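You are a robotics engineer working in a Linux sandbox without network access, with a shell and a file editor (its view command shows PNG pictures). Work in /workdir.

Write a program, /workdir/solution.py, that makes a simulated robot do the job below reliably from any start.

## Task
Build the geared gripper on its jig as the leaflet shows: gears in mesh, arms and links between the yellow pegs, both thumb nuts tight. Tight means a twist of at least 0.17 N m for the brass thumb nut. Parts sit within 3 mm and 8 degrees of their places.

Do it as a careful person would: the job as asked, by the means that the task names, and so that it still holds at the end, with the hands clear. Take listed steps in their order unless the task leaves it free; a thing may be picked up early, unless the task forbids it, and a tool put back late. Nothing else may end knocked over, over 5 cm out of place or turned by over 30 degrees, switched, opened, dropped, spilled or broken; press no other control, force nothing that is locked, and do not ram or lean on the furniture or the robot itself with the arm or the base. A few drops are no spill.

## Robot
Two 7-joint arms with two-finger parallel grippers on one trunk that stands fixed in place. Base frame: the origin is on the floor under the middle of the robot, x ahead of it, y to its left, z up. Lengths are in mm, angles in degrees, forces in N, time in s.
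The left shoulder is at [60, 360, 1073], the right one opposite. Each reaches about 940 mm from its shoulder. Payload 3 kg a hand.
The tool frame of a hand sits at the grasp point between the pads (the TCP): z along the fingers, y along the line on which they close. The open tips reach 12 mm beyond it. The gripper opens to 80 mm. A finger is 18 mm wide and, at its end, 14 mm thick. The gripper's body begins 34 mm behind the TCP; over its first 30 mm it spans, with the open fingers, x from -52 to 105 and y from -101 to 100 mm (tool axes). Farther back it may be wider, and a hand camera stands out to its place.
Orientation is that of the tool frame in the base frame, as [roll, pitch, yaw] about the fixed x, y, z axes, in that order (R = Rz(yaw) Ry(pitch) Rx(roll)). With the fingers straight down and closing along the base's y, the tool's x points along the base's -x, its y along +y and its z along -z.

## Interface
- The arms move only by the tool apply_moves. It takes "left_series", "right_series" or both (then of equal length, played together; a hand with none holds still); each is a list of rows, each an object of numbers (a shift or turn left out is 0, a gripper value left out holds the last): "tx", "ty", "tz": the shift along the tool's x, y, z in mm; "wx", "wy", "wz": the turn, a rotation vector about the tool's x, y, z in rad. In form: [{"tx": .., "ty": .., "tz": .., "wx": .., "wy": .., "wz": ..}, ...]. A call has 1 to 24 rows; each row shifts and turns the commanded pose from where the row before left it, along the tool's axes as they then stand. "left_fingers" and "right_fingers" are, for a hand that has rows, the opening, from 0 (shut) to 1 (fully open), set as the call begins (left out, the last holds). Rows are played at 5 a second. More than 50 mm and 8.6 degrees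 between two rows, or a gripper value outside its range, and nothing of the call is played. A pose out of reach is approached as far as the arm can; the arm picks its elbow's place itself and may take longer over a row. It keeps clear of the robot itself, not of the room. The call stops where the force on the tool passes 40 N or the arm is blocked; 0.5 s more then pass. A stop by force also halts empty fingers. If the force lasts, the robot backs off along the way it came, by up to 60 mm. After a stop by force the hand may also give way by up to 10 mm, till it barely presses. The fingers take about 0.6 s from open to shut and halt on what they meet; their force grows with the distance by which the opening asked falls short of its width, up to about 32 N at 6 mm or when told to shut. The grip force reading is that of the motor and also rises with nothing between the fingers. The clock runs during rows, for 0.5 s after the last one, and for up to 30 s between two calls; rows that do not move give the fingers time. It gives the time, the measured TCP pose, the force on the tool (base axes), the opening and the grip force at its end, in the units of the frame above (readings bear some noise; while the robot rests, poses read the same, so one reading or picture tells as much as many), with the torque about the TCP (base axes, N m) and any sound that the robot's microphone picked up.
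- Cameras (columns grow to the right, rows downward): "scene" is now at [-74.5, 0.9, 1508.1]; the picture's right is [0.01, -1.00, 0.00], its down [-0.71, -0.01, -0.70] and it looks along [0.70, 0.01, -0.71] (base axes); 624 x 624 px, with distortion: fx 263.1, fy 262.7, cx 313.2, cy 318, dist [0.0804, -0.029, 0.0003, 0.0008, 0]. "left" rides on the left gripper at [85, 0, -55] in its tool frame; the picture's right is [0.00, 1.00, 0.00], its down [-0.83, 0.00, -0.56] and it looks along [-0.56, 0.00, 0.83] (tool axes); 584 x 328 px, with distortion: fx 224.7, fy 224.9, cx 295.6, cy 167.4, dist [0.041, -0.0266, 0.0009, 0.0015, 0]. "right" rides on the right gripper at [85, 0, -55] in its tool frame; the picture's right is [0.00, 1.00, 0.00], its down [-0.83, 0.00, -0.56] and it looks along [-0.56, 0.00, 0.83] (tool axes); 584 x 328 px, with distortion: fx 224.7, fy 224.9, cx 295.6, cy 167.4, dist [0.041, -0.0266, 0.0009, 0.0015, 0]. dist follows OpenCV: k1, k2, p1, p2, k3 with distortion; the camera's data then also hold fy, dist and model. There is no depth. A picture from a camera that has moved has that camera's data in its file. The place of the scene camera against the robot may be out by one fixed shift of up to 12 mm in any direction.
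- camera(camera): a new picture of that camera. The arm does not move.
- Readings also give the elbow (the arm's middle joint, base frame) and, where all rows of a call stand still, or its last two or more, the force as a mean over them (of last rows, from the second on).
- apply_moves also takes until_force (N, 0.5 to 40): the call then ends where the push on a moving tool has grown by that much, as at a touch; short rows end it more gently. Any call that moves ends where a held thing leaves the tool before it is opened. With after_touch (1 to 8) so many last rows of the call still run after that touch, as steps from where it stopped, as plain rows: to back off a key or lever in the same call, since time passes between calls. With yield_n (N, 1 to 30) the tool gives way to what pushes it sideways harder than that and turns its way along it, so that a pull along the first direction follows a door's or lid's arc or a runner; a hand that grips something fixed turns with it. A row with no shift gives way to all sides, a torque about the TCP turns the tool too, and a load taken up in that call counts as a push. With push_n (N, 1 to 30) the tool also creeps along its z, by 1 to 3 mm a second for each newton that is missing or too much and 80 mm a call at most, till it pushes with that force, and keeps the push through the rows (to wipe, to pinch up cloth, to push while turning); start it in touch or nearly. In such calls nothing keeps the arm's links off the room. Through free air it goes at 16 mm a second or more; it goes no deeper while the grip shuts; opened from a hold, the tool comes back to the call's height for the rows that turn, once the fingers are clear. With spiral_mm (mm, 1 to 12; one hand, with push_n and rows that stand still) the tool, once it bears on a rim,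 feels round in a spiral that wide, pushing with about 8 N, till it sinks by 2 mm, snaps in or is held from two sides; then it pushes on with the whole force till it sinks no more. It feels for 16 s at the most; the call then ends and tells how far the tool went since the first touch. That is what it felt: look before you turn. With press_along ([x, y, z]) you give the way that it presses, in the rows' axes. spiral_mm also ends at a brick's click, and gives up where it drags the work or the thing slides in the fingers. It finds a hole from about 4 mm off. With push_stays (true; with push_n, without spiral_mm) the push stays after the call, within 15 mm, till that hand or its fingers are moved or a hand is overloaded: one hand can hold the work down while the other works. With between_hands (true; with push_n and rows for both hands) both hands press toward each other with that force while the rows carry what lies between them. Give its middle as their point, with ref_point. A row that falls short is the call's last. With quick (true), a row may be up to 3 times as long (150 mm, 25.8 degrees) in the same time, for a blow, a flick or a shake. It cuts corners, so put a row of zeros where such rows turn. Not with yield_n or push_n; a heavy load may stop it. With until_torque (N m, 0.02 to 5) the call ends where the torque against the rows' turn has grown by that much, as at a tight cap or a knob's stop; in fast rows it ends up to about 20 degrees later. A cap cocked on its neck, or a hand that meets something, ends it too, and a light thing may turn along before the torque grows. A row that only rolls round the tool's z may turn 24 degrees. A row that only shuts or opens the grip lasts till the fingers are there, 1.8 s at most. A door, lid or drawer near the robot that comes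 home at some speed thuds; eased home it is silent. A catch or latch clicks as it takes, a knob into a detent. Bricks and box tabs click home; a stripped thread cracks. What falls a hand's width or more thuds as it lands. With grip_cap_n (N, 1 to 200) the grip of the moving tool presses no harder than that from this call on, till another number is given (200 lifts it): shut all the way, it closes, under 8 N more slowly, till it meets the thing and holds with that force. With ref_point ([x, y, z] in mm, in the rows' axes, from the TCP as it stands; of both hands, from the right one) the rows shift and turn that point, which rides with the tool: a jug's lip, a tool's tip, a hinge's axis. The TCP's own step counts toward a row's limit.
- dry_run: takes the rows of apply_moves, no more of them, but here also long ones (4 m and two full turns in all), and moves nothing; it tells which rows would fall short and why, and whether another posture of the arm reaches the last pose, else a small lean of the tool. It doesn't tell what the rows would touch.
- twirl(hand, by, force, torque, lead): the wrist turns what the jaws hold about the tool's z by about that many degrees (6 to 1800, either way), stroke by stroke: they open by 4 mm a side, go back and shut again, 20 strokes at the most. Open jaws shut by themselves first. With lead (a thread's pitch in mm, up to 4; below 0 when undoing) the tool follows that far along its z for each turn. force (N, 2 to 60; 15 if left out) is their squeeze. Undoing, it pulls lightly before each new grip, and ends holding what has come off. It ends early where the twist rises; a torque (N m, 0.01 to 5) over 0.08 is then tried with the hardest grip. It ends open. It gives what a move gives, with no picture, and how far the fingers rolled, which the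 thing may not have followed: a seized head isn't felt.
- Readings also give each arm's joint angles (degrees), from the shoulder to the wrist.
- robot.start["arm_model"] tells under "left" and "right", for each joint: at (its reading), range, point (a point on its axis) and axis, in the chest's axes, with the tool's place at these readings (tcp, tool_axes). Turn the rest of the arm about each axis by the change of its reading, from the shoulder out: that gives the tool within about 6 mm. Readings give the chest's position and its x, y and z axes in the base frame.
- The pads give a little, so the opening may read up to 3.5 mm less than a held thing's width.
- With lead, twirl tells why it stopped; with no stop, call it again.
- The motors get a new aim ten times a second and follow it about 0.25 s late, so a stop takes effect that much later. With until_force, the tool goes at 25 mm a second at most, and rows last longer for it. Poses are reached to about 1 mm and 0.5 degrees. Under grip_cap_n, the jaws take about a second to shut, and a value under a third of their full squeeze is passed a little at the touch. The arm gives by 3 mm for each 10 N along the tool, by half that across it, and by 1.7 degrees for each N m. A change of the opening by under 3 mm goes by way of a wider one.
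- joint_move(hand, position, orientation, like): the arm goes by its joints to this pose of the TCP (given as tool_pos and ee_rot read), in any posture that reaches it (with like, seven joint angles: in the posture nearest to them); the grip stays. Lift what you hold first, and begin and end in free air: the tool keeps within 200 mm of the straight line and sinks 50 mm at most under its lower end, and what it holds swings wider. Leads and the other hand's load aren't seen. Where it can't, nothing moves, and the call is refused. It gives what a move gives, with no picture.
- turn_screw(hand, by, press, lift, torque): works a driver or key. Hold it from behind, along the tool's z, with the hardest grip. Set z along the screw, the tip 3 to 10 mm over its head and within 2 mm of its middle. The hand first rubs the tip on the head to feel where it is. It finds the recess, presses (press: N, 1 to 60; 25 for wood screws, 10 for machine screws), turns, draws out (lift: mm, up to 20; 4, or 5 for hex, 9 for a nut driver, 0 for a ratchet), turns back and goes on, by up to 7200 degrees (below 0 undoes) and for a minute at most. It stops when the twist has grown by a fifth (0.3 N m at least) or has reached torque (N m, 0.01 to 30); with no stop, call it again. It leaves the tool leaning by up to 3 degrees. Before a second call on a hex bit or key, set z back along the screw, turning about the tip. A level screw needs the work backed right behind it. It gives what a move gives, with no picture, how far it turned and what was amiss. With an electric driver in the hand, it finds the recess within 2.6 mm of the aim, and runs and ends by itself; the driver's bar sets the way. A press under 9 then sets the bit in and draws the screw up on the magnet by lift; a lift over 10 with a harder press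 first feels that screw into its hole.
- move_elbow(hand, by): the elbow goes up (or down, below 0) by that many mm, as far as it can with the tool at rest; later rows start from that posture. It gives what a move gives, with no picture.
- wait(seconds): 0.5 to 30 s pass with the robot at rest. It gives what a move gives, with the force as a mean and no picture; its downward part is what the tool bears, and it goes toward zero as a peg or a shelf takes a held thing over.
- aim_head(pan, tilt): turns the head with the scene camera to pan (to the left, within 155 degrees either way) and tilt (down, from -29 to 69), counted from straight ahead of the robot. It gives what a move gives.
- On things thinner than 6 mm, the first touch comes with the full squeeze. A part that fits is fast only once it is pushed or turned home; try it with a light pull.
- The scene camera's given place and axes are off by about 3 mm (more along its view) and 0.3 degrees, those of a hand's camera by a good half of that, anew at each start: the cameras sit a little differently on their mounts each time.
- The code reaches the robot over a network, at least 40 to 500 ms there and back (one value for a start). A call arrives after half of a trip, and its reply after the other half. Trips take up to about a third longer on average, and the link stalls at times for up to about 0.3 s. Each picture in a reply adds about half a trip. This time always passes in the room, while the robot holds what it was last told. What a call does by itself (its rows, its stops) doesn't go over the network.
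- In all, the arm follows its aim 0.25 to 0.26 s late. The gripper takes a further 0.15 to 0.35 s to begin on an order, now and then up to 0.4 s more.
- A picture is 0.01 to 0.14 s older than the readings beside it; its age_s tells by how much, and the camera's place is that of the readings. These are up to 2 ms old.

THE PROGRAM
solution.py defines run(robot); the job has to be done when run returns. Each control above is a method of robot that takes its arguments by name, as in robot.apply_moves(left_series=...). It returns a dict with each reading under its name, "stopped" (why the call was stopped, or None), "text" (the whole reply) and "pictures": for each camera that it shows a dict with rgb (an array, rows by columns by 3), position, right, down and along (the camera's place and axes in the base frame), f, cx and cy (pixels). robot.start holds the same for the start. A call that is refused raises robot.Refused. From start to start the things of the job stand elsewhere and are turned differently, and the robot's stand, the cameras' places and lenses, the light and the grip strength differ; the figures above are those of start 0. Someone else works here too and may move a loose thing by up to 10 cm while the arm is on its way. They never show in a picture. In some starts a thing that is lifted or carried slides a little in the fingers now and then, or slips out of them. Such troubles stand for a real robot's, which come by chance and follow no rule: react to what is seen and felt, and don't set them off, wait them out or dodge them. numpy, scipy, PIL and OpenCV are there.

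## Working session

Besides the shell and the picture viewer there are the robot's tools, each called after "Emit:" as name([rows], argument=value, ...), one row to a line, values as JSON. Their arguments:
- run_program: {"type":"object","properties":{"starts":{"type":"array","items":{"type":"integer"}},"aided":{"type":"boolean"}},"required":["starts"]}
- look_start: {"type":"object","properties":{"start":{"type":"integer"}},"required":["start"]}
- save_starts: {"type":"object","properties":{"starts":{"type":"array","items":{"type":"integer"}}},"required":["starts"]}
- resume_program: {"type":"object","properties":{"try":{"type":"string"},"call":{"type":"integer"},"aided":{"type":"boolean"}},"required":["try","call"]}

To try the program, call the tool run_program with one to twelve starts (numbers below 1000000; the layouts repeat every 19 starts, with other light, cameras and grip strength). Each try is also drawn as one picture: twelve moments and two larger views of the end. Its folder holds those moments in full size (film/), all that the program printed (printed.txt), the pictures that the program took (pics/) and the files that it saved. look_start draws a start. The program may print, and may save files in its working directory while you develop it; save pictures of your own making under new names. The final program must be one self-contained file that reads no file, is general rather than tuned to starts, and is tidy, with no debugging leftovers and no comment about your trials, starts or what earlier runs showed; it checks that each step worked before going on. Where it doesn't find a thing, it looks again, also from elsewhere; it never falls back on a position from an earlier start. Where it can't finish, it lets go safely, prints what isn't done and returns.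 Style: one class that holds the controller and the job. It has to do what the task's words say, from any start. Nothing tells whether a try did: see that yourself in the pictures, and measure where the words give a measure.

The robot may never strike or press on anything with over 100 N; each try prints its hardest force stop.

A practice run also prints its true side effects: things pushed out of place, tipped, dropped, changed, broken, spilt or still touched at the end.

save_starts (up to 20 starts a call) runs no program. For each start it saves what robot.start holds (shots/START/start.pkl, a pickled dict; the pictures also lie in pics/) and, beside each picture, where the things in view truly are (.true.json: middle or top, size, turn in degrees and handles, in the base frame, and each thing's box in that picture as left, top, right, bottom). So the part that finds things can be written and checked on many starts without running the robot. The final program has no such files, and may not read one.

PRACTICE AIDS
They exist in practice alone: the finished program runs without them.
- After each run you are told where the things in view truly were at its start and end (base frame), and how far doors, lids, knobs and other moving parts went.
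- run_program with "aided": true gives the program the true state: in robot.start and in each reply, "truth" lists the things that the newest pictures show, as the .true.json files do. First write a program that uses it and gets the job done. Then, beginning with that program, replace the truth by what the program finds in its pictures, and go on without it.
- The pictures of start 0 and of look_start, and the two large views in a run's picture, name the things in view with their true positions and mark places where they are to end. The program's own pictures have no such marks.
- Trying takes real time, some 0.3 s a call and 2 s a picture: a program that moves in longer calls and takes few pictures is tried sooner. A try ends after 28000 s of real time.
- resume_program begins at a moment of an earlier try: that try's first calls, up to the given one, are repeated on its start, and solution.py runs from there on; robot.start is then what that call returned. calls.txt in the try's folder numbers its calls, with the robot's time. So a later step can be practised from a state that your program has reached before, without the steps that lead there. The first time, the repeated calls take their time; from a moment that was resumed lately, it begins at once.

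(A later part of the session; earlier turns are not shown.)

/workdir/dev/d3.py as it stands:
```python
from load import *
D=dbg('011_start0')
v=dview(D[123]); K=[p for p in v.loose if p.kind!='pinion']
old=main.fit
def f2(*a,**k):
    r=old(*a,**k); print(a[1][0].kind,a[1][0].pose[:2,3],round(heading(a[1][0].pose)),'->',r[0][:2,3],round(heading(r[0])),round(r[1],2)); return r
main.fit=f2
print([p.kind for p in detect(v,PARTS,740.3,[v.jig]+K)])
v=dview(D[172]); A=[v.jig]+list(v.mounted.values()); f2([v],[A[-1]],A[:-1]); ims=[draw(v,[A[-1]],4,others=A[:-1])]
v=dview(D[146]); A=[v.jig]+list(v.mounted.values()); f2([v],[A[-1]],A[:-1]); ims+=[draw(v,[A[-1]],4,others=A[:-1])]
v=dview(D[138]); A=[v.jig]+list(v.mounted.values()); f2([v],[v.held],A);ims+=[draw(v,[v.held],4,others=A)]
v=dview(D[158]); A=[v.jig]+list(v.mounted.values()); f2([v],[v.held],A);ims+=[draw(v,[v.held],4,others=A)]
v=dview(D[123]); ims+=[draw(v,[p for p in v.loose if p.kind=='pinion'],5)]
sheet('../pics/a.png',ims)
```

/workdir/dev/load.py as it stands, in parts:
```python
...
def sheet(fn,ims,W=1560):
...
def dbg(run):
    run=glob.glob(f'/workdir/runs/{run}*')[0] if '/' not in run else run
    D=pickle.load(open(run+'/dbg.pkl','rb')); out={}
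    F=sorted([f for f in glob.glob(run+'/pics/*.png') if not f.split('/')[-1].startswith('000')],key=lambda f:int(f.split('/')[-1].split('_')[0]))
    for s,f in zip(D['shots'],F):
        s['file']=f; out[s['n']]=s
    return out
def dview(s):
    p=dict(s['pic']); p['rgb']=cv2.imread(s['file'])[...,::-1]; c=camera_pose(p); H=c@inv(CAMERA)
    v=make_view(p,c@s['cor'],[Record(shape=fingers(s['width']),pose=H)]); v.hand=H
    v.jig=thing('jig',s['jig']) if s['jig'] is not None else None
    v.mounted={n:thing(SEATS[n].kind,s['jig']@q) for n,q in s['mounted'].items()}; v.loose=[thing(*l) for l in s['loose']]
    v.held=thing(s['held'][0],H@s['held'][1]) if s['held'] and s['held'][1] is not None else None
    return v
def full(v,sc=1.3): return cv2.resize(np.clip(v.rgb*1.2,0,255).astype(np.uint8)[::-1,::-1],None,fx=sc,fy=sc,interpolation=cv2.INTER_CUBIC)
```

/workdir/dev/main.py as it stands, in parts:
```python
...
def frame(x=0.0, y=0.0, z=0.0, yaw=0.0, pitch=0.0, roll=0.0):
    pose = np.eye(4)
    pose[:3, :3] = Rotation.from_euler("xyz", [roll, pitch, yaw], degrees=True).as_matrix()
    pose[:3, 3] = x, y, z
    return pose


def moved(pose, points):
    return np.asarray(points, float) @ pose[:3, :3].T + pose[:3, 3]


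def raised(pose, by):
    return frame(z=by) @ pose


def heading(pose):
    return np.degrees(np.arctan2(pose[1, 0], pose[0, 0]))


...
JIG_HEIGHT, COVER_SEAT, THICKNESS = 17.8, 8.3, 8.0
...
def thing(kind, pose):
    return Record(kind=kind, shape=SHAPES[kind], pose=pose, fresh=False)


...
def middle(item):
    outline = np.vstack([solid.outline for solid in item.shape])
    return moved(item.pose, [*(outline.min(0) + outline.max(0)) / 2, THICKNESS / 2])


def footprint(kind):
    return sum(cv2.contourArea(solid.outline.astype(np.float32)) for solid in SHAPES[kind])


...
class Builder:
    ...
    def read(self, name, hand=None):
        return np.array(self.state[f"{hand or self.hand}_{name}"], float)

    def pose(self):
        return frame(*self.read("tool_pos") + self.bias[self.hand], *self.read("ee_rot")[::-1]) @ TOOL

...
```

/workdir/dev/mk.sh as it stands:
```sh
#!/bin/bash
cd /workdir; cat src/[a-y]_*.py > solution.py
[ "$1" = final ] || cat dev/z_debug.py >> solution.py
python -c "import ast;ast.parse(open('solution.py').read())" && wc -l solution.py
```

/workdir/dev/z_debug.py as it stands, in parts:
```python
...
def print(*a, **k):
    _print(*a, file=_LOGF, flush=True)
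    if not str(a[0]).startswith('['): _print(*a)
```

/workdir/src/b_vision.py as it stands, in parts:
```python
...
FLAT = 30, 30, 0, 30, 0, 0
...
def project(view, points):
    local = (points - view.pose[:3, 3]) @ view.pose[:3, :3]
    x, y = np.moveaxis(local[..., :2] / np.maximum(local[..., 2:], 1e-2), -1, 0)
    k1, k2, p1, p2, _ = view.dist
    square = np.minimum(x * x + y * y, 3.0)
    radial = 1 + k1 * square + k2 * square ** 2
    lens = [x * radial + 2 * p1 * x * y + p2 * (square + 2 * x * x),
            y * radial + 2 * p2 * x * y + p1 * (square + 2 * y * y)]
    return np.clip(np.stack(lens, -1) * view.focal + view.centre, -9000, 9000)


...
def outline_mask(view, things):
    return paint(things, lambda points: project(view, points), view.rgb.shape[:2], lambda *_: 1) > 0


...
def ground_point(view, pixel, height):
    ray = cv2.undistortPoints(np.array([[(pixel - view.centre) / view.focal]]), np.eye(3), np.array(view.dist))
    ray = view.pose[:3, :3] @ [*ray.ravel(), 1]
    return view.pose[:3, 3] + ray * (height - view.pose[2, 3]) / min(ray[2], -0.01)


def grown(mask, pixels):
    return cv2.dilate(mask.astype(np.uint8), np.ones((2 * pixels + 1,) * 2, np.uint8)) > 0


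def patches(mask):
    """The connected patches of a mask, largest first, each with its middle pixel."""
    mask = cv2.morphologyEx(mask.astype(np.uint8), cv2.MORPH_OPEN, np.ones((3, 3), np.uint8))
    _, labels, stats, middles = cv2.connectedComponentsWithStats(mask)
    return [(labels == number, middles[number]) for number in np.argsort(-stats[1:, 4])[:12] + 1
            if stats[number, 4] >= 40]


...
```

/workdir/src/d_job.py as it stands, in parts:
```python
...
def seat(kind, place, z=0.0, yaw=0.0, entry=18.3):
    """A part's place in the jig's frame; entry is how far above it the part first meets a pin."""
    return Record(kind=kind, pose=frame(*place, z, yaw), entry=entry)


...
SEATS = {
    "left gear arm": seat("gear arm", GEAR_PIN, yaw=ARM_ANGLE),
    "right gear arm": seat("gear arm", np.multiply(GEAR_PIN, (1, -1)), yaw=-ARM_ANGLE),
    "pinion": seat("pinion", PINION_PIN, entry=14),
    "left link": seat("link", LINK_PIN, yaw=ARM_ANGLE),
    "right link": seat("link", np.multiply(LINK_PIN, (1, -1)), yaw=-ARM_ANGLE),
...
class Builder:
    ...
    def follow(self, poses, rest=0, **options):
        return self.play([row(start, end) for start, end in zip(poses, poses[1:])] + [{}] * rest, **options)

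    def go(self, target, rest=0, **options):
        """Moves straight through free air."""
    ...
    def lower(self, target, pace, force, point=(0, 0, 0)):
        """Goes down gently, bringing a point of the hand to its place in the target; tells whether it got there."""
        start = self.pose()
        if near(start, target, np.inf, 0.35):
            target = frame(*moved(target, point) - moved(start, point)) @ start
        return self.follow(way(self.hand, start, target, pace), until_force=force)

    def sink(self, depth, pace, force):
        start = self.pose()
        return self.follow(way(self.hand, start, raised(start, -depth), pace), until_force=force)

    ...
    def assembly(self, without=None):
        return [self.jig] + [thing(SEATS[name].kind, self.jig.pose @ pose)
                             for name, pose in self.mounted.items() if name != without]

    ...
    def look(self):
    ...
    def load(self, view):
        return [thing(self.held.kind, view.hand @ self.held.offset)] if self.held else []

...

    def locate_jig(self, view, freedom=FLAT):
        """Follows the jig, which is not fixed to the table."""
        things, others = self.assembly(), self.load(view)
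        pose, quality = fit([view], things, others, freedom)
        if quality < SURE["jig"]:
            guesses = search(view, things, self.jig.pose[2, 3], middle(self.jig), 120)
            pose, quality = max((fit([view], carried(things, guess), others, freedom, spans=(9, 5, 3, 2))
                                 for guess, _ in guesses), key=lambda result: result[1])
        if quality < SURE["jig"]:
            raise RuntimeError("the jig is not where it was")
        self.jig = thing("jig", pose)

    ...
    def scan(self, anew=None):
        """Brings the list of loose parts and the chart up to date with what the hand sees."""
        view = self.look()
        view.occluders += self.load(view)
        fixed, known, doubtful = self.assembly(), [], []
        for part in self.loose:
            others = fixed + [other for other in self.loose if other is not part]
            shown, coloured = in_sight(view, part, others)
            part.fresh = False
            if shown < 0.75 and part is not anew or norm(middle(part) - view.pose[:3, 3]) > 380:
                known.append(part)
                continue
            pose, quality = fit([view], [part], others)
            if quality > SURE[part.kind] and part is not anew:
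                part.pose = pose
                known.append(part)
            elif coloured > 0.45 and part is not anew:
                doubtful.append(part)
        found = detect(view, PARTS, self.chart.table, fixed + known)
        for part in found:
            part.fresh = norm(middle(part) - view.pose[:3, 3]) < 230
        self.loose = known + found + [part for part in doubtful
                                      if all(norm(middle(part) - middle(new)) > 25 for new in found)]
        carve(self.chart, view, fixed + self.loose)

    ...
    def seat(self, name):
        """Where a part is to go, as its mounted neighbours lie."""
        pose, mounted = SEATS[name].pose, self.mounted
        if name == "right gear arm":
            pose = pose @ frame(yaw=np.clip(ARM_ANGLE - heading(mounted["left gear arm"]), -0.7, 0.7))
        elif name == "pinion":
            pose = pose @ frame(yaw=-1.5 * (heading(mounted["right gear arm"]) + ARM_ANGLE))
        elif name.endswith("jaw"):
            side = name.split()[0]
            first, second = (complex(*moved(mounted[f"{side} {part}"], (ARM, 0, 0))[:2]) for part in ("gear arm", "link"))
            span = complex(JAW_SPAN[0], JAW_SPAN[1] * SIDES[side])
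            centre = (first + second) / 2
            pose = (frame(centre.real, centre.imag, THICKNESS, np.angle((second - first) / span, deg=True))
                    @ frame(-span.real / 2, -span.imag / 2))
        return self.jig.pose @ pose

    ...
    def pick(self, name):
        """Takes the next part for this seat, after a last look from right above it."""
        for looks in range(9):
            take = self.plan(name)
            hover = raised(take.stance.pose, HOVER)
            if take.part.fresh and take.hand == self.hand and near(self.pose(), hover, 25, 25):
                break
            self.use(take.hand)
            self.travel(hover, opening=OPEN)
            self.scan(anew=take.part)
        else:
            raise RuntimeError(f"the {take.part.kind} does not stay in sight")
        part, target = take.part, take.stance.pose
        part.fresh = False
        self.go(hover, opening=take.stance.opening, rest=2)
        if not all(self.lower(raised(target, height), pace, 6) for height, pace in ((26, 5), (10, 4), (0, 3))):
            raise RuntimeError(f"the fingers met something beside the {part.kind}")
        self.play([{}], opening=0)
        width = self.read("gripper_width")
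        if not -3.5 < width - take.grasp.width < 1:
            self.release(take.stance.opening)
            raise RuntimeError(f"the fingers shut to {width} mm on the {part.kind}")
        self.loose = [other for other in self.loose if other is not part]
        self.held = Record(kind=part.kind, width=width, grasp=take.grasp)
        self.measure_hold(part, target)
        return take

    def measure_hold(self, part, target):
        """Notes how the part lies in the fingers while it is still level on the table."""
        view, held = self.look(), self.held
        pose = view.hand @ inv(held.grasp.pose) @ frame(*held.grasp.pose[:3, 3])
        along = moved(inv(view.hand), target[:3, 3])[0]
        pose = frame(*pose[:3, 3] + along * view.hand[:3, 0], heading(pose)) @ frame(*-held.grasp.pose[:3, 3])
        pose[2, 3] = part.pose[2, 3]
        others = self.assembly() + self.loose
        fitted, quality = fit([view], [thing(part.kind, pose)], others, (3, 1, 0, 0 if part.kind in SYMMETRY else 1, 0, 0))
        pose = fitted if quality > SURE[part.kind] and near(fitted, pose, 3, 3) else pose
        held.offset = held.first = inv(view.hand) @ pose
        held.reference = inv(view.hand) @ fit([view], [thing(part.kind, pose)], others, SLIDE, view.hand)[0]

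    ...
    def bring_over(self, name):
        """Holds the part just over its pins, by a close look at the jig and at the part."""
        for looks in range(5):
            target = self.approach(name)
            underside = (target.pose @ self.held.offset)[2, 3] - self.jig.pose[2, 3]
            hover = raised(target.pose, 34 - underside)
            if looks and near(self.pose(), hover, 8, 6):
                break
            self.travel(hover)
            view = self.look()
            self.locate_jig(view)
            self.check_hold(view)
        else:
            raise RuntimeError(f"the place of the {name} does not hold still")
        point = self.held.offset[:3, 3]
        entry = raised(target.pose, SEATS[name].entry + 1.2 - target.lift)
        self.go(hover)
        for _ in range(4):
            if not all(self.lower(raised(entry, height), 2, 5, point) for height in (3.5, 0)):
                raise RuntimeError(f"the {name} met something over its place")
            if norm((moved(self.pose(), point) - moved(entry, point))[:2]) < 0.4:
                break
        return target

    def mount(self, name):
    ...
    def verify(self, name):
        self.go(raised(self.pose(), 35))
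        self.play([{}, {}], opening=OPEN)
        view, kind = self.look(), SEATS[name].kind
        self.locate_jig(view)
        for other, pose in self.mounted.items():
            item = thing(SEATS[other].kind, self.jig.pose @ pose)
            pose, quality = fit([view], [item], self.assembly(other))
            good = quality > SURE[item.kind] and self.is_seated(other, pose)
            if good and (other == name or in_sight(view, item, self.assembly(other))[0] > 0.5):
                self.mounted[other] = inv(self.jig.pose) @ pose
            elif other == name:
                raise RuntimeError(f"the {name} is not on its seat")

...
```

View /workdir/start0/pics/000_scene.png

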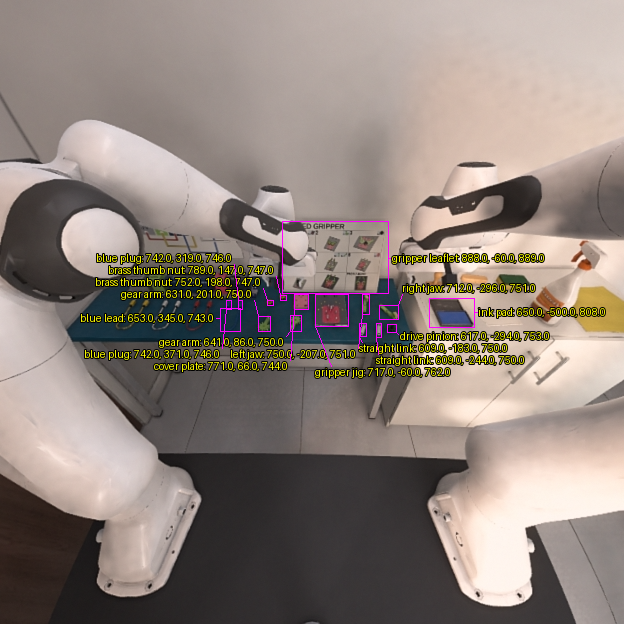

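```bash
cd /workdir && cat runs/011_start0/log.txt | cut -c1-200 | sed -n 1,400p
```

```text
[   6.4 #4]    fit locate_jig jig q 0.92 [0.79, -0.47, 0.15, -0.12, 0.0, 0.0]
[   8.8 #6]    fit locate_jig jig q 0.93 [0.31, -0.07, -0.04, 0.05, 0.0, 0.0]
[  11.1 #8]    reply stopped in row 18 (left hand): the force on the tool changed by as much as was asked; the commanded pose now lies on the row's line, as far along as the tool got [] [661.3, -13.8,
[  16.7 #9] jig [680.65, -60.69, 758.1, -0.11, 0.0, 0.0]
[  19.0 #11]    fit locate_jig jig q 0.91 [-1.11, 1.22, -3.04, 0.07, 0.0, 0.0]
[  22.3 #13]    fit locate_jig jig q 0.61 [1.25, 1.61, -2.94, -0.15, 0.0, 0.0]
[  25.8 #15]    fit locate_jig jig q 0.91 [-0.65, -1.83, -3.49, 0.12, 0.0, 0.0]
[  29.5 #17]    fit locate_jig jig q 0.96 [0.7, -1.28, -3.5, -0.06, 0.0, 0.0]
[  32.3 #19]    fit locate_jig jig q 0.92 [-1.07, 0.57, -3.54, 0.02, 0.0, 0.0]
[  32.3 #19] cal left [1.02, 2.62, -1.96, -0.2, 0.01, -0.16] jig [681.79, -59.52, 758.1, 0.07, 0.0, 0.0]
[  35.6 #21] scan left gear arm(630,201,-16) gear arm(641,86,166) left jaw(750,-206,10) link(610,-182,-21) cover(771,66,2) nut(752,198,6) nut(789,148,2)
[  42.7 #23] scan left gear arm(630,201,-16) gear arm(641,86,166) left jaw(751,-206,9) link(610,-182,-21) cover(772,66,2) nut(752,198,6) nut(789,148,4)
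[  45.8 #25] scan left gear arm(630,201,-16) gear arm(641,86,166) left jaw(751,-206,9) link(610,-182,-21) cover(772,66,2) nut(753,198,5) nut(789,148,3)
[  51.0 #29] scan left gear arm(631,201,-16) gear arm(641,86,166) left jaw(751,-206,9) link(610,-182,-21) cover(772,66,2) nut(752,198,8) nut(789,148,9)
[  55.7 #32] scan left gear arm(631,201,-16) gear arm(641,86,166) left jaw(751,-206,9) link(610,-182,-21) cover(772,66,2) nut(752,198,8) nut(789,148,9)
[  69.1 #38]    fit locate_jig jig q 0.95 [-1.84, -3.49, 0.35, -0.05, 0.0, 0.0]
[  72.8 #40]    fit locate_jig jig q 0.93 [-1.24, 2.65, 0.22, -0.08, 0.0, 0.0]
[  76.2 #42]    fit locate_jig jig q 0.95 [1.32, -1.85, -0.2, 0.05, 0.0, 0.0]
[  79.8 #44]    fit locate_jig jig q 0.89 [2.13, -0.68, 0.14, 0.05, 0.0, 0.0]
[  83.8 #46]    fit locate_jig jig q 0.94 [-3.28, 0.41, 0.05, -0.07, 0.0, 0.0]
[  83.8 #46] cal right [0.05, 1.57, 1.31, 0.11, 0.37, -0.07] jig [681.35, -60.44, 758.1, 0.05, 0.0, 0.0]
[  86.6 #48] scan right gear arm(631,201,-16) gear arm(640,85,166) left jaw(749,-207,9) link(608,-183,-20) cover(772,66,2) nut(752,198,8) nut(789,148,9) right jaw(711,-295,-166) link(609,-244,-12) pin
[  92.2 #50] scan right gear arm(631,201,-16) gear arm(640,85,166) left jaw(750,-207,9) link(608,-183,-20) cover(771,66,2) nut(752,198,8) nut(789,148,9) right jaw(711,-296,-165) link(609,-244,-12) pin
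[  98.0 #54] scan right gear arm(631,201,-16) gear arm(640,85,166) left jaw(749,-207,9) link(608,-183,-20) cover(771,66,2) nut(752,198,8) nut(789,148,9) right jaw(711,-296,-165) link(609,-244,-12) pin
[ 103.9 #58] scan right gear arm(631,201,-16) gear arm(640,85,166) left jaw(750,-207,9) link(609,-183,-20) cover(771,66,2) nut(752,198,8) nut(789,148,9) right jaw(711,-296,-165) link(609,-244,-12) pin
[ 108.8 #61] scan right gear arm(631,201,-16) gear arm(640,85,166) left jaw(750,-207,9) link(609,-183,-20) cover(771,66,2) nut(752,198,8) nut(789,148,9) right jaw(711,-296,-165) link(609,-244,-12) pin
[ 108.8 #61] plan left gear arm gear arm right grasp [42.0, 0.0, 14.5, 0.0, 0.0, 0.0] at [613.16, 91.48, 754.8, 166.44, 0.0, 0.0] cost 3.0 open 25.2 direct
[ 116.9 #64] scan right gear arm(630,199,-16) left jaw(750,-207,9) link(609,-183,-20) cover(771,66,2) nut(752,198,8) nut(789,148,9) right jaw(711,-296,-165) link(609,-244,-12) pinion(617,-294,19)
[ 116.9 #64] plan left gear arm gear arm left grasp [42.0, 0.0, 14.5, 0.0, 0.0, 0.0] at [657.16, 191.71, 754.8, -16.02, 0.0, 0.0] cost 3.5 open 25.2 direct
[ 131.6 #69] scan left left jaw(750,-207,9) link(609,-183,-20) cover(771,66,2) nut(752,198,7) nut(789,148,9) right jaw(711,-296,-165) link(609,-244,-12) pinion(617,-294,19) gear arm*(631,201,-16) gear
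[ 131.6 #69] plan left gear arm gear arm left grasp [42.0, 0.0, 14.5, 0.0, 0.0, 0.0] at [657.41, 193.6, 754.8, -15.87, 0.0, 0.0] cost 2.0 open 25.2 direct
[ 145.0 #75]    fit measure_hold gear arm q 0.91 [0.08, -0.08, 0.0, -0.08, 0.0, 0.0]
[ 145.0 #75]    fit measure_hold gear arm q 0.91 [0.15, -0.0, -0.2, 0.0, -0.23, 0.0]
[ 145.0 #75] held gear arm 11.7 [-41.91, -0.05, -14.13, -0.08, 0.17, 0.13] ref [-41.76, -0.05, -14.33, -0.08, -0.06, 0.13]
[ 150.9 #78]    fit locate_jig jig q 0.95 [0.63, 1.35, 0.0, 0.27, 0.0, 0.0]
[ 150.9 #78]    fit check_hold gear arm q 0.82 [0.06, -0.0, -0.17, -0.0, 0.2, -0.0]
[ 150.9 #78] hold same [-41.91, -0.05, -14.13, -0.08, 0.17, 0.13] [([718.0, 148.0, 750.0], 164.0, 0), ([693.0, -33.0, 801.0], 37.0, 0)]
[ 163.4 #87] over left gear arm err [0.93 0.61] lift 3.0 open 25.2
[ 166.6 #88] release [715.2, -13.17, 774.7, 38.0, -0.4, -0.1] F [ 0.  -0.5 -0.2] w 11.7
[ 171.2 #92]    fit locate_jig jig q 0.90 [0.01, -0.22, 0.0, 0.07, 0.0, 0.0]
[ 171.2 #92]    fit verify gear arm q 0.89 [-0.01, -0.03, 0.0, 0.11, 0.0, 0.0]
[ 171.2 #92] verified left gear arm [0.4, -0.21, 0.0, 0.21, 0.0, 0.0]
[ 171.2 #92] plan right gear arm gear arm left grasp [30.92, 0.0, 15.36, 0.0, -10.0, 0.0] at [701.76, 154.05, 755.66, 163.4, -10.0, 0.0] cost 4.3 open 25.2 direct
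[ 180.6 #95] scan left left jaw(750,-207,9) link(609,-183,-20) cover(771,66,2) nut(752,198,6) nut(789,148,9) right jaw(711,-296,-165) link(609,-244,-12) pinion(617,-294,19) gear arm*(718,149,164)
[ 180.6 #95] plan right gear arm gear arm left grasp [30.92, 0.0, 15.36, 0.0, -10.0, 0.0] at [701.82, 153.69, 755.66, 163.67, -10.0, 0.0] cost 3.3 open 25.2 direct
[ 191.8 #101]    fit measure_hold gear arm q 0.90 [-0.22, -0.21, 0.0, 0.18, 0.0, 0.0]
[ 191.8 #101]    fit measure_hold gear arm q 0.88 [0.3, 0.0, -0.25, -0.0, -0.13, -0.0]
[ 191.8 #101] held gear arm 11.8 [-33.69, -0.27, -8.86, 0.18, 9.98, -0.18] ref [-33.44, -0.27, -9.16, 0.18, 9.84, -0.18]
[ 199.6 #104]    fit locate_jig jig q 0.80 [-0.12, -0.06, 0.0, -0.06, 0.0, 0.0]
[ 199.6 #104]    fit check_hold gear arm q 0.82 [-0.05, 0.0, -0.12, 0.0, 0.31, 0.0]
[ 199.6 #104] hold same [-33.69, -0.27, -8.86, 0.18, 9.98, -0.18] [([694.0, -89.0, 801.0], -37.0, 0), ([694.0, -31.0, 768.0], 38.0, 0)]
[ 212.6 #113] over right gear arm err [-0.16  0.53] lift 2.2 open 19.2
[ 215.9 #114] release [707.1, -98.57, 775.3, -37.3, -9.7, 0.2] F [0.1 0.4 0. ] w 11.7
[ 220.6 #118]    fit locate_jig jig q 0.76 [-0.16, -0.06, 0.0, 0.08, 0.0, 0.0]
[ 220.6 #118]    fit verify gear arm q 0.81 [0.01, 0.01, 0.0, 0.05, 0.0, 0.0]
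[ 220.6 #118]    fit verify gear arm q 0.88 [0.29, 0.27, 0.0, -0.6, 0.0, 0.0]
[ 220.6 #118] verified right gear arm [0.19, -0.02, 0.0, -0.52, 0.0, 0.0]
[ 220.6 #118] plan pinion pinion right grasp [0.0, 0.0, 25.0, 22.5, 0.0, 0.0] at [617.48, -293.51, 765.3, -93.49, 0.0, 0.0] cost 1.5 open 23.1 direct
[ 233.0 #123] scan right left jaw(750,-207,9) link(609,-183,-20) cover(771,66,2) nut(752,198,6) nut(789,148,9) right jaw(711,-296,-165) link(609,-244,-12)
[ 238.8 #126] scan right left jaw(750,-207,9) link(609,-183,-20) cover(771,66,2) nut(752,198,6) nut(789,148,9) right jaw(711,-295,-166) link(609,-244,-13) pinion(618,-294,20)
[ 238.8 #126] plan pinion pinion right grasp [0.0, 0.0, 25.0, 22.5, 0.0, 0.0] at [617.73, -293.64, 765.3, -2.21, 0.0, 0.0] cost 1.0 open 23.1 direct
[ 244.1 #129] scan right left jaw(750,-207,9) link(608,-184,-20) cover(771,66,2) nut(752,198,6) nut(789,148,9) right jaw(711,-296,-166) link(609,-245,-12) pinion*(617,-294,64)
[ 244.1 #129] plan pinion pinion right grasp [0.0, 0.0, 25.0, 22.5, 0.0, 0.0] at [617.09, -294.18, 765.3, -3.49, 0.0, 0.0] cost 0.1 open 23.1 direct
[ 255.0 #135]    fit measure_hold pinion q 0.67 [0.16, -0.04, 0.0, 0.0, 0.0, 0.0]
[ 255.0 #135]    fit measure_hold pinion q 0.67 [-0.0, -0.0, -0.06, -0.0, 0.31, -0.13]
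[ 255.0 #135] held pinion 10.6 [0.87, -0.06, -25.07, -22.5, -0.05, 0.11] ref [0.86, -0.06, -25.12, -22.5, 0.26, -0.02]
[ 260.6 #138]    fit locate_jig jig q 0.82 [-0.53, -0.86, 0.0, -0.12, 0.0, 0.0]
[ 260.6 #138]    fit check_hold pinion q 0.33 [0.74, 0.31, -1.12, -0.02, 2.22, -0.92]
[ 260.6 #138] hold same [0.87, -0.06, -25.07, -22.5, -0.05, 0.11] [([648.0, -79.0, 804.0], 46.0, 0)]
[ 266.1 #141] over pinion err [-0.06  0.36] lift 0.0 open 19.1
[ 269.3 #142] release [647.35, -80.77, 783.87, 23.6, 0.1, -0.0] F [-0.6 -0.1  0.5] w 10.6
[ 274.1 #146]    fit locate_jig jig q 0.78 [0.21, 0.13, 0.0, 0.03, 0.0, 0.0]
[ 274.1 #146]    fit verify gear arm q 0.90 [0.17, -0.09, 0.0, 0.12, 0.0, 0.0]
[ 274.1 #146]    fit verify gear arm q 0.82 [0.1, 0.17, 0.0, 0.03, 0.0, 0.0]
[ 274.1 #146]    fit verify pinion q 0.45 [-0.68, 0.26, 0.0, 0.95, 0.0, 0.0]
[ 274.1 #146] verified pinion [-0.55, 0.21, 0.0, 1.76, 0.0, 0.0]
[ 274.1 #146] plan left link link right grasp [44.0, 0.0, 14.5, 0.0, 0.0, 0.0] at [628.83, -191.29, 754.8, -20.31, 0.0, 0.0] cost 2.0 open 25.4 direct
[ 279.5 #149] scan right left jaw(750,-207,10) cover(771,66,2) nut(752,198,6) nut(789,148,9) right jaw(711,-296,-166) link(609,-244,-12) link*(609,-183,-20)
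[ 279.5 #149] plan left link link right grasp [44.0, 0.0, 14.5, 0.0, 0.0, 0.0] at [629.15, -190.89, 754.8, -20.31, 0.0, 0.0] cost 1.0 open 25.4 direct
[ 290.9 #155]    fit measure_hold link q 0.76 [-0.05, -0.36, 0.0, 0.42, 0.0, 0.0]
[ 290.9 #155]    fit measure_hold link q 0.71 [0.78, -0.01, -0.75, 0.0, -2.11, -0.02]
[ 290.9 #155] held link 11.8 [-43.98, -0.35, -14.12, 0.42, 0.16, 0.03] ref [-43.2, -0.35, -14.87, 0.42, -1.95, 0.02]
[ 296.1 #158]    fit locate_jig jig q 0.83 [0.21, 0.15, 0.0, 0.12, 0.0, 0.0]
[ 296.1 #158]    fit check_hold link q 0.52 [-0.11, 0.0, -0.53, -0.0, 0.86, 0.01]
[ 296.1 #158] hold same [-43.98, -0.35, -14.12, 0.42, 0.16, 0.03] [([733.0, -37.0, 802.0], 38.0, 0), ([609.0, -244.0, 750.0], -12.0, 0)]
[ 308.8 #167] over left link err [ 0.44 -0.08] lift 3.0 open 21.4
[ 311.9 #168] release [750.05, -24.07, 775.77, 37.5, 0.0, 0.1] F [-1.1 -3.1  1.1] w 11.8
[ 316.7 #172]    fit locate_jig jig q 0.76 [-0.12, -0.2, 0.0, 0.07, 0.0, 0.0]
[ 316.7 #172]    fit verify gear arm q 0.87 [-0.04, -0.07, 0.0, -0.32, 0.0, 0.0]
[ 316.7 #172]    fit verify gear arm q 0.88 [-0.06, 0.07, 0.0, -0.05, 0.0, 0.0]
[ 316.7 #172]    fit verify pinion q 0.00 [0.0, 0.0, 0.0, -0.0, 0.0, 0.0]
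[ 316.7 #172]    fit verify link q 0.47 [-2.55, -0.0, 0.0, 0.19, 0.0, 0.0]
left link: the left link is not on its seat
not done: left link, right link, left jaw, right jaw, cover, front nut, rear nut
[ 323.4 #174] cpu 39.845417356
```

```bash
cd /workdir/dev && cat > d4.py <<'E'
from load import *
D=dbg('011_start0')
v=dview(D[123]); K=[p for p in v.loose if p.kind!='pinion']; P=[p for p in v.loose if p.kind=='pinion'][0]
others=[v.jig]+K
explained = grown(outline_mask(v, others + v.occluders), 2)
print('pinion px',project(v,middle(P)))
for patch,pixel in patches(v.masks['black']&~explained):
    centre = ground_point(v, pixel, 740 + THICKNESS / 2)
    distance = norm(centre - v.pose[:3, 3])
    area = patch.sum() * (distance / v.focal[0]) ** 2
    around = grown(patch, 8) & ~grown(patch, 4) & ~explained
    print(pixel,centre,distance,area,v.masks['table'][around].mean(),footprint('pinion'))
im=full(v,1.3); m=cv2.resize((np.dstack([v.masks['black'],v.masks['table'],explained])*200).astype(np.uint8)[::-1,::-1],None,fx=1.3,fy=1.3)
sheet('../pics/a.png',[im,m])
E
python d4.py
```

```text
pinion px [295.76 160.58]
```

View /workdir/pics/a.png

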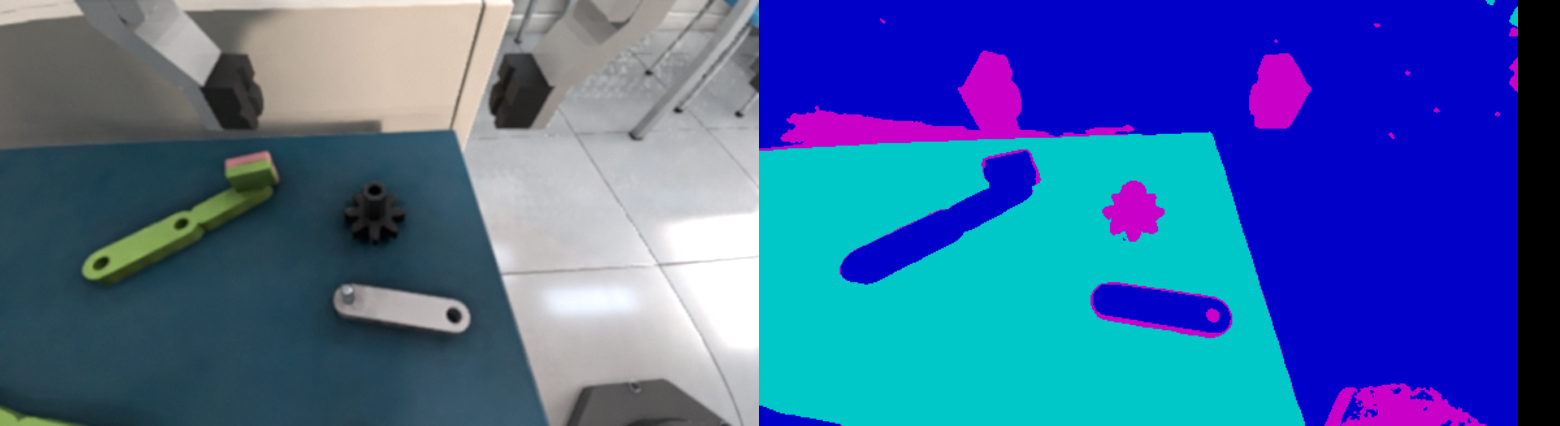

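```bash
cd /workdir && python - <<'E'
import re
s=open('src/b_vision.py').read()
s=s.replace("""    x, y = np.moveaxis(local[..., :2] / np.maximum(local[..., 2:], 1e-2), -1, 0)
""","""    depth = np.maximum(local[..., 2:], norm(local[..., :2], axis=-1, keepdims=True) / 20 + 1e-6)
    x, y = np.moveaxis(local[..., :2] / depth, -1, 0)
""").replace("    return np.clip(np.stack(lens, -1) * view.focal + view.centre, -9000, 9000)","    return np.stack(lens, -1) * view.focal + view.centre")
open('src/b_vision.py','w').write(s)
E
cd dev && python d4.py && python d3.py
```

```text
pinion px [295.76 160.58]
[504.04 226.75] [ 789.61 -371.11  744.  ] 267.2000968039703 3759.978960535106 0.46393897364771153 597.4796603924706
[92.14 12.85] [ 525.   -203.83  744.  ] 163.33544368770012 1283.459719381644 0.0 597.4796603924706
[295.35 164.69] [ 616.98 -297.1   744.  ] 157.7617534855194 676.811675215073 1.0 597.4796603924706
[314.62 226.97] [ 629.62 -362.28  744.  ] 201.3389317978209 142.10934632866173 0.4375 597.4796603924706
[373.02 224.23] [ 679.06 -361.73  744.  ] 208.76803665473068 110.49225542021978 0.5443786982248521 597.4796603924706
[  2.09 269.51] [ 298.22 -409.83  744.  ] 402.42744072409016 378.48705984943683 0.0 597.4796603924706
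[  2.79 302.64] [ 228.01 -484.72  744.  ] 497.85988978052643 206.18516888751185 0.14444444444444443 597.4796603924706
pinion [ 617.  -293.9] 15 -> [ 617.13 -294.31] 19 0.71
pinion [ 617.  -293.9] 30 -> [ 617.13 -294.3 ] 19 0.73
pinion [ 617.  -293.9] 45 -> [ 617.13 -294.3 ] 64 0.73
pinion [ 617.  -296.9] 20 -> [ 617.13 -294.31] 19 0.73
pinion [ 617.  -296.9] 35 -> [ 617.13 -294.3 ] 19 0.73
pinion [ 617.  -296.9] 50 -> [ 617.13 -294.32] 64 0.71
pinion [ 617.  -293.9] 10 -> [ 617.13 -294.31] 19 0.71
pinion [ 617.  -293.9] 25 -> [ 617.14 -294.3 ] 19 0.73
pinion [ 617.  -293.9] 40 -> [ 617.14 -294.3 ] 19 0.73
['pinion']
link [715.35 -51.1 ] 38 -> [715.23 -51.21] 38 0.97
pinion [648.12 -80.49] 1 -> [647.62 -80.23] 3 0.65
pinion [647.7  -79.03] 1 -> [647.68 -78.91] 2 0.64
link [714.57 -50.76] 38 -> [714.3  -50.72] 37 0.7
```

```bash
cd /workdir && python - <<'E'
s=open('src/d_job.py').read()
def rep(a,b):
    global s
    assert s.count(a)==1,(s.count(a),a)
    s=s.replace(a,b)
rep('''    def sink(self, depth, pace, force):
''','''    def settle(self, target, pace, point=(0, 0, 0)):
        """Comes down on the target in stages, each making up for the friction that the last one met."""
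        drop = self.pose()[2, 3] - target[2, 3]
        if not all(self.lower(raised(target, share * drop), pace, 6, point) for share in (0.55, 0.3, 0.13, 0)):
            return False
        for _ in range(3):
            start = self.pose()
            error = moved(target, point) - moved(start, point)
            if norm(error[:2]) < 0.4:
                break
            if not self.follow([start] + [frame(*error + (0, 0, lift)) @ start for lift in (4, 2, 0)], until_force=6):
                return False
        return True

    def sink(self, depth, pace, force):
''')
rep('''        if not all(self.lower(raised(target, height), pace, 6) for height, pace in ((26, 5), (10, 4), (0, 3))):
''','''        if not self.settle(target, 4):
''')
rep('''        pose = view.hand @ inv(held.grasp.pose) @ frame(*held.grasp.pose[:3, 3])
        along = moved(inv(view.hand), target[:3, 3])[0]
        pose = frame(*pose[:3, 3] + along * view.hand[:3, 0], heading(pose)) @ frame(*-held.grasp.pose[:3, 3])
        pose[2, 3] = part.pose[2, 3]
''','''        shove = inv(target) @ view.hand
        pose = target @ frame(y=shove[1, 3], yaw=heading(shove)) @ inv(held.grasp.pose)
        pose = frame(*pose[:2, 3], part.pose[2, 3], heading(pose))
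''')
rep('''        elif name.endswith("jaw"):
''','''        elif name.endswith("link"):
            pose = frame(*pose[:3, 3], heading(mounted[name.replace("link", "gear arm")]))
        elif name.endswith("jaw"):
''')
rep('''            underside = (target.pose @ self.held.offset)[2, 3] - self.jig.pose[2, 3]
            hover = raised(target.pose, 34 - underside)
''','''            entry = raised(target.pose, SEATS[name].entry + 1.2 - target.lift)
            hover = raised(entry, 15)
''')
rep('''        point = self.held.offset[:3, 3]
        entry = raised(target.pose, SEATS[name].entry + 1.2 - target.lift)
        self.go(hover)
        for _ in range(4):
            if not all(self.lower(raised(entry, height), 2, 5, point) for height in (3.5, 0)):
                raise RuntimeError(f"the {name} met something over its place")
            if norm((moved(self.pose(), point) - moved(entry, point))[:2]) < 0.4:
                break
        return target
''','''        self.go(hover)
        if not self.settle(entry, 2, self.held.offset[:3, 3]):
            raise RuntimeError(f"the {name} met something over its place")
        return target
''')
rep("        view, kind = self.look(), SEATS[name].kind\n        self.locate_jig(view)\n        for other","        view = self.look()\n        self.locate_jig(view)\n        for other")
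rep('''        view = self.look()
        view.occluders.append(self.assembly()[-1])
        held, self.mounted = self.mounted, {other: pose for other, pose in self.mounted.items() if other != name}
        self.locate_jig(view)
        self.mounted = held
''','''        self.locate_jig(self.look(), without=name)
''')
rep('''    def locate_jig(self, view, freedom=FLAT):
        """Follows the jig, which is not fixed to the table."""
        things, others = self.assembly(), self.load(view)
''','''    def locate_jig(self, view, freedom=FLAT, without=None):
        """Follows the jig, which is not fixed to the table; a part that is not yet seated is left out."""
        things, others = self.assembly(without), self.load(view)
        if without:
            others += [thing(SEATS[without].kind, raised(self.seat(without), lift)) for lift in (0, 3, 6)]
''')
open('src/d_job.py','w').write(s)
E
dev/mk.sh
```

```text
1369 solution.py
```

Emit:
run_program(starts=[0], aided=true)

```text
start 0: the program ran to its end; ended at 477 s after 276 calls; force stops 0; side effects: none; picture: runs/012_start0/film.png
truly, at the start (base frame, mm): gear arm middle [641.0, 86.0, 750.0], turned 166.0 degrees; straight link middle [609.0, -183.0, 750.0], turned -20.0 degrees; left jaw middle [750.0, -207.0, 751.0], turned -81.0 degrees; gear arm middle [631.0, 201.0, 750.0], turned -16.0 degrees; straight link middle [609.0, -244.0, 750.0], turned -12.0 degrees; right jaw middle [712.0, -296.0, 751.0], turned 105.0 degrees; drive pinion middle [617.0, -294.0, 753.0], turned 19.0 degrees; cover plate middle [771.0, 66.0, 744.0], turned -88.0 degrees; brass thumb nut middle [752.0, 198.0, 747.0], turned -175.0 degrees; brass thumb nut middle [789.0, 147.0, 747.0], turned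 169.0 degrees; gripper jig middle [717.0, -60.0, 762.0], turned -90.0 degrees; ink pad middle [650.0, -500.0, 808.0], turned -90.0 degrees; blue lead middle [653.0, 345.0, 743.0]; gripper leaflet middle [888.0, -60.0, 889.0], turned -90.0 degrees; blue plug middle [742.0, 319.0, 746.0], turned -90.0 degrees; blue plug middle [742.0, 371.0, 746.0], turned -90.0 degrees
truly, at the end (base frame, mm): gear arm middle [693.0, -31.0, 768.0], turned 38.0 degrees; straight link middle [734.0, -37.0, 768.0], turned 38.0 degrees; left jaw middle [755.0, -26.0, 777.0], turned -91.0 degrees; gear arm middle [693.0, -89.0, 768.0], turned -37.0 degrees; straight link middle [734.0, -83.0, 768.0], turned -38.0 degrees; right jaw middle [756.0, -94.0, 777.0], turned -90.0 degrees; drive pinion middle [649.0, -80.0, 771.0], turned 135.0 degrees; cover plate middle [682.0, -61.0, 770.0], turned -90.0 degrees; brass thumb nut middle [752.0, 198.0, 747.0], turned -175.0 degrees; brass thumb nut middle [789.0, 147.0, 747.0], turned 169.0 degrees; ink pad middle [650.0, -500.0, 808.0], turned -90.0 degrees; red lead middle [654.0, 475.0, 743.0]; test card middle [630.0, -670.0, 800.0], turned -85.0 degrees; blue lead middle [653.0, 345.0, 743.0]; red plug middle [740.0, 449.0, 746.0], turned -90.0 degrees; red plug middle [740.0, 501.0, 746.0], turned -90.0 degrees
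cover: the cover is not on its seat
not done: cover, front nut, rear nut
```

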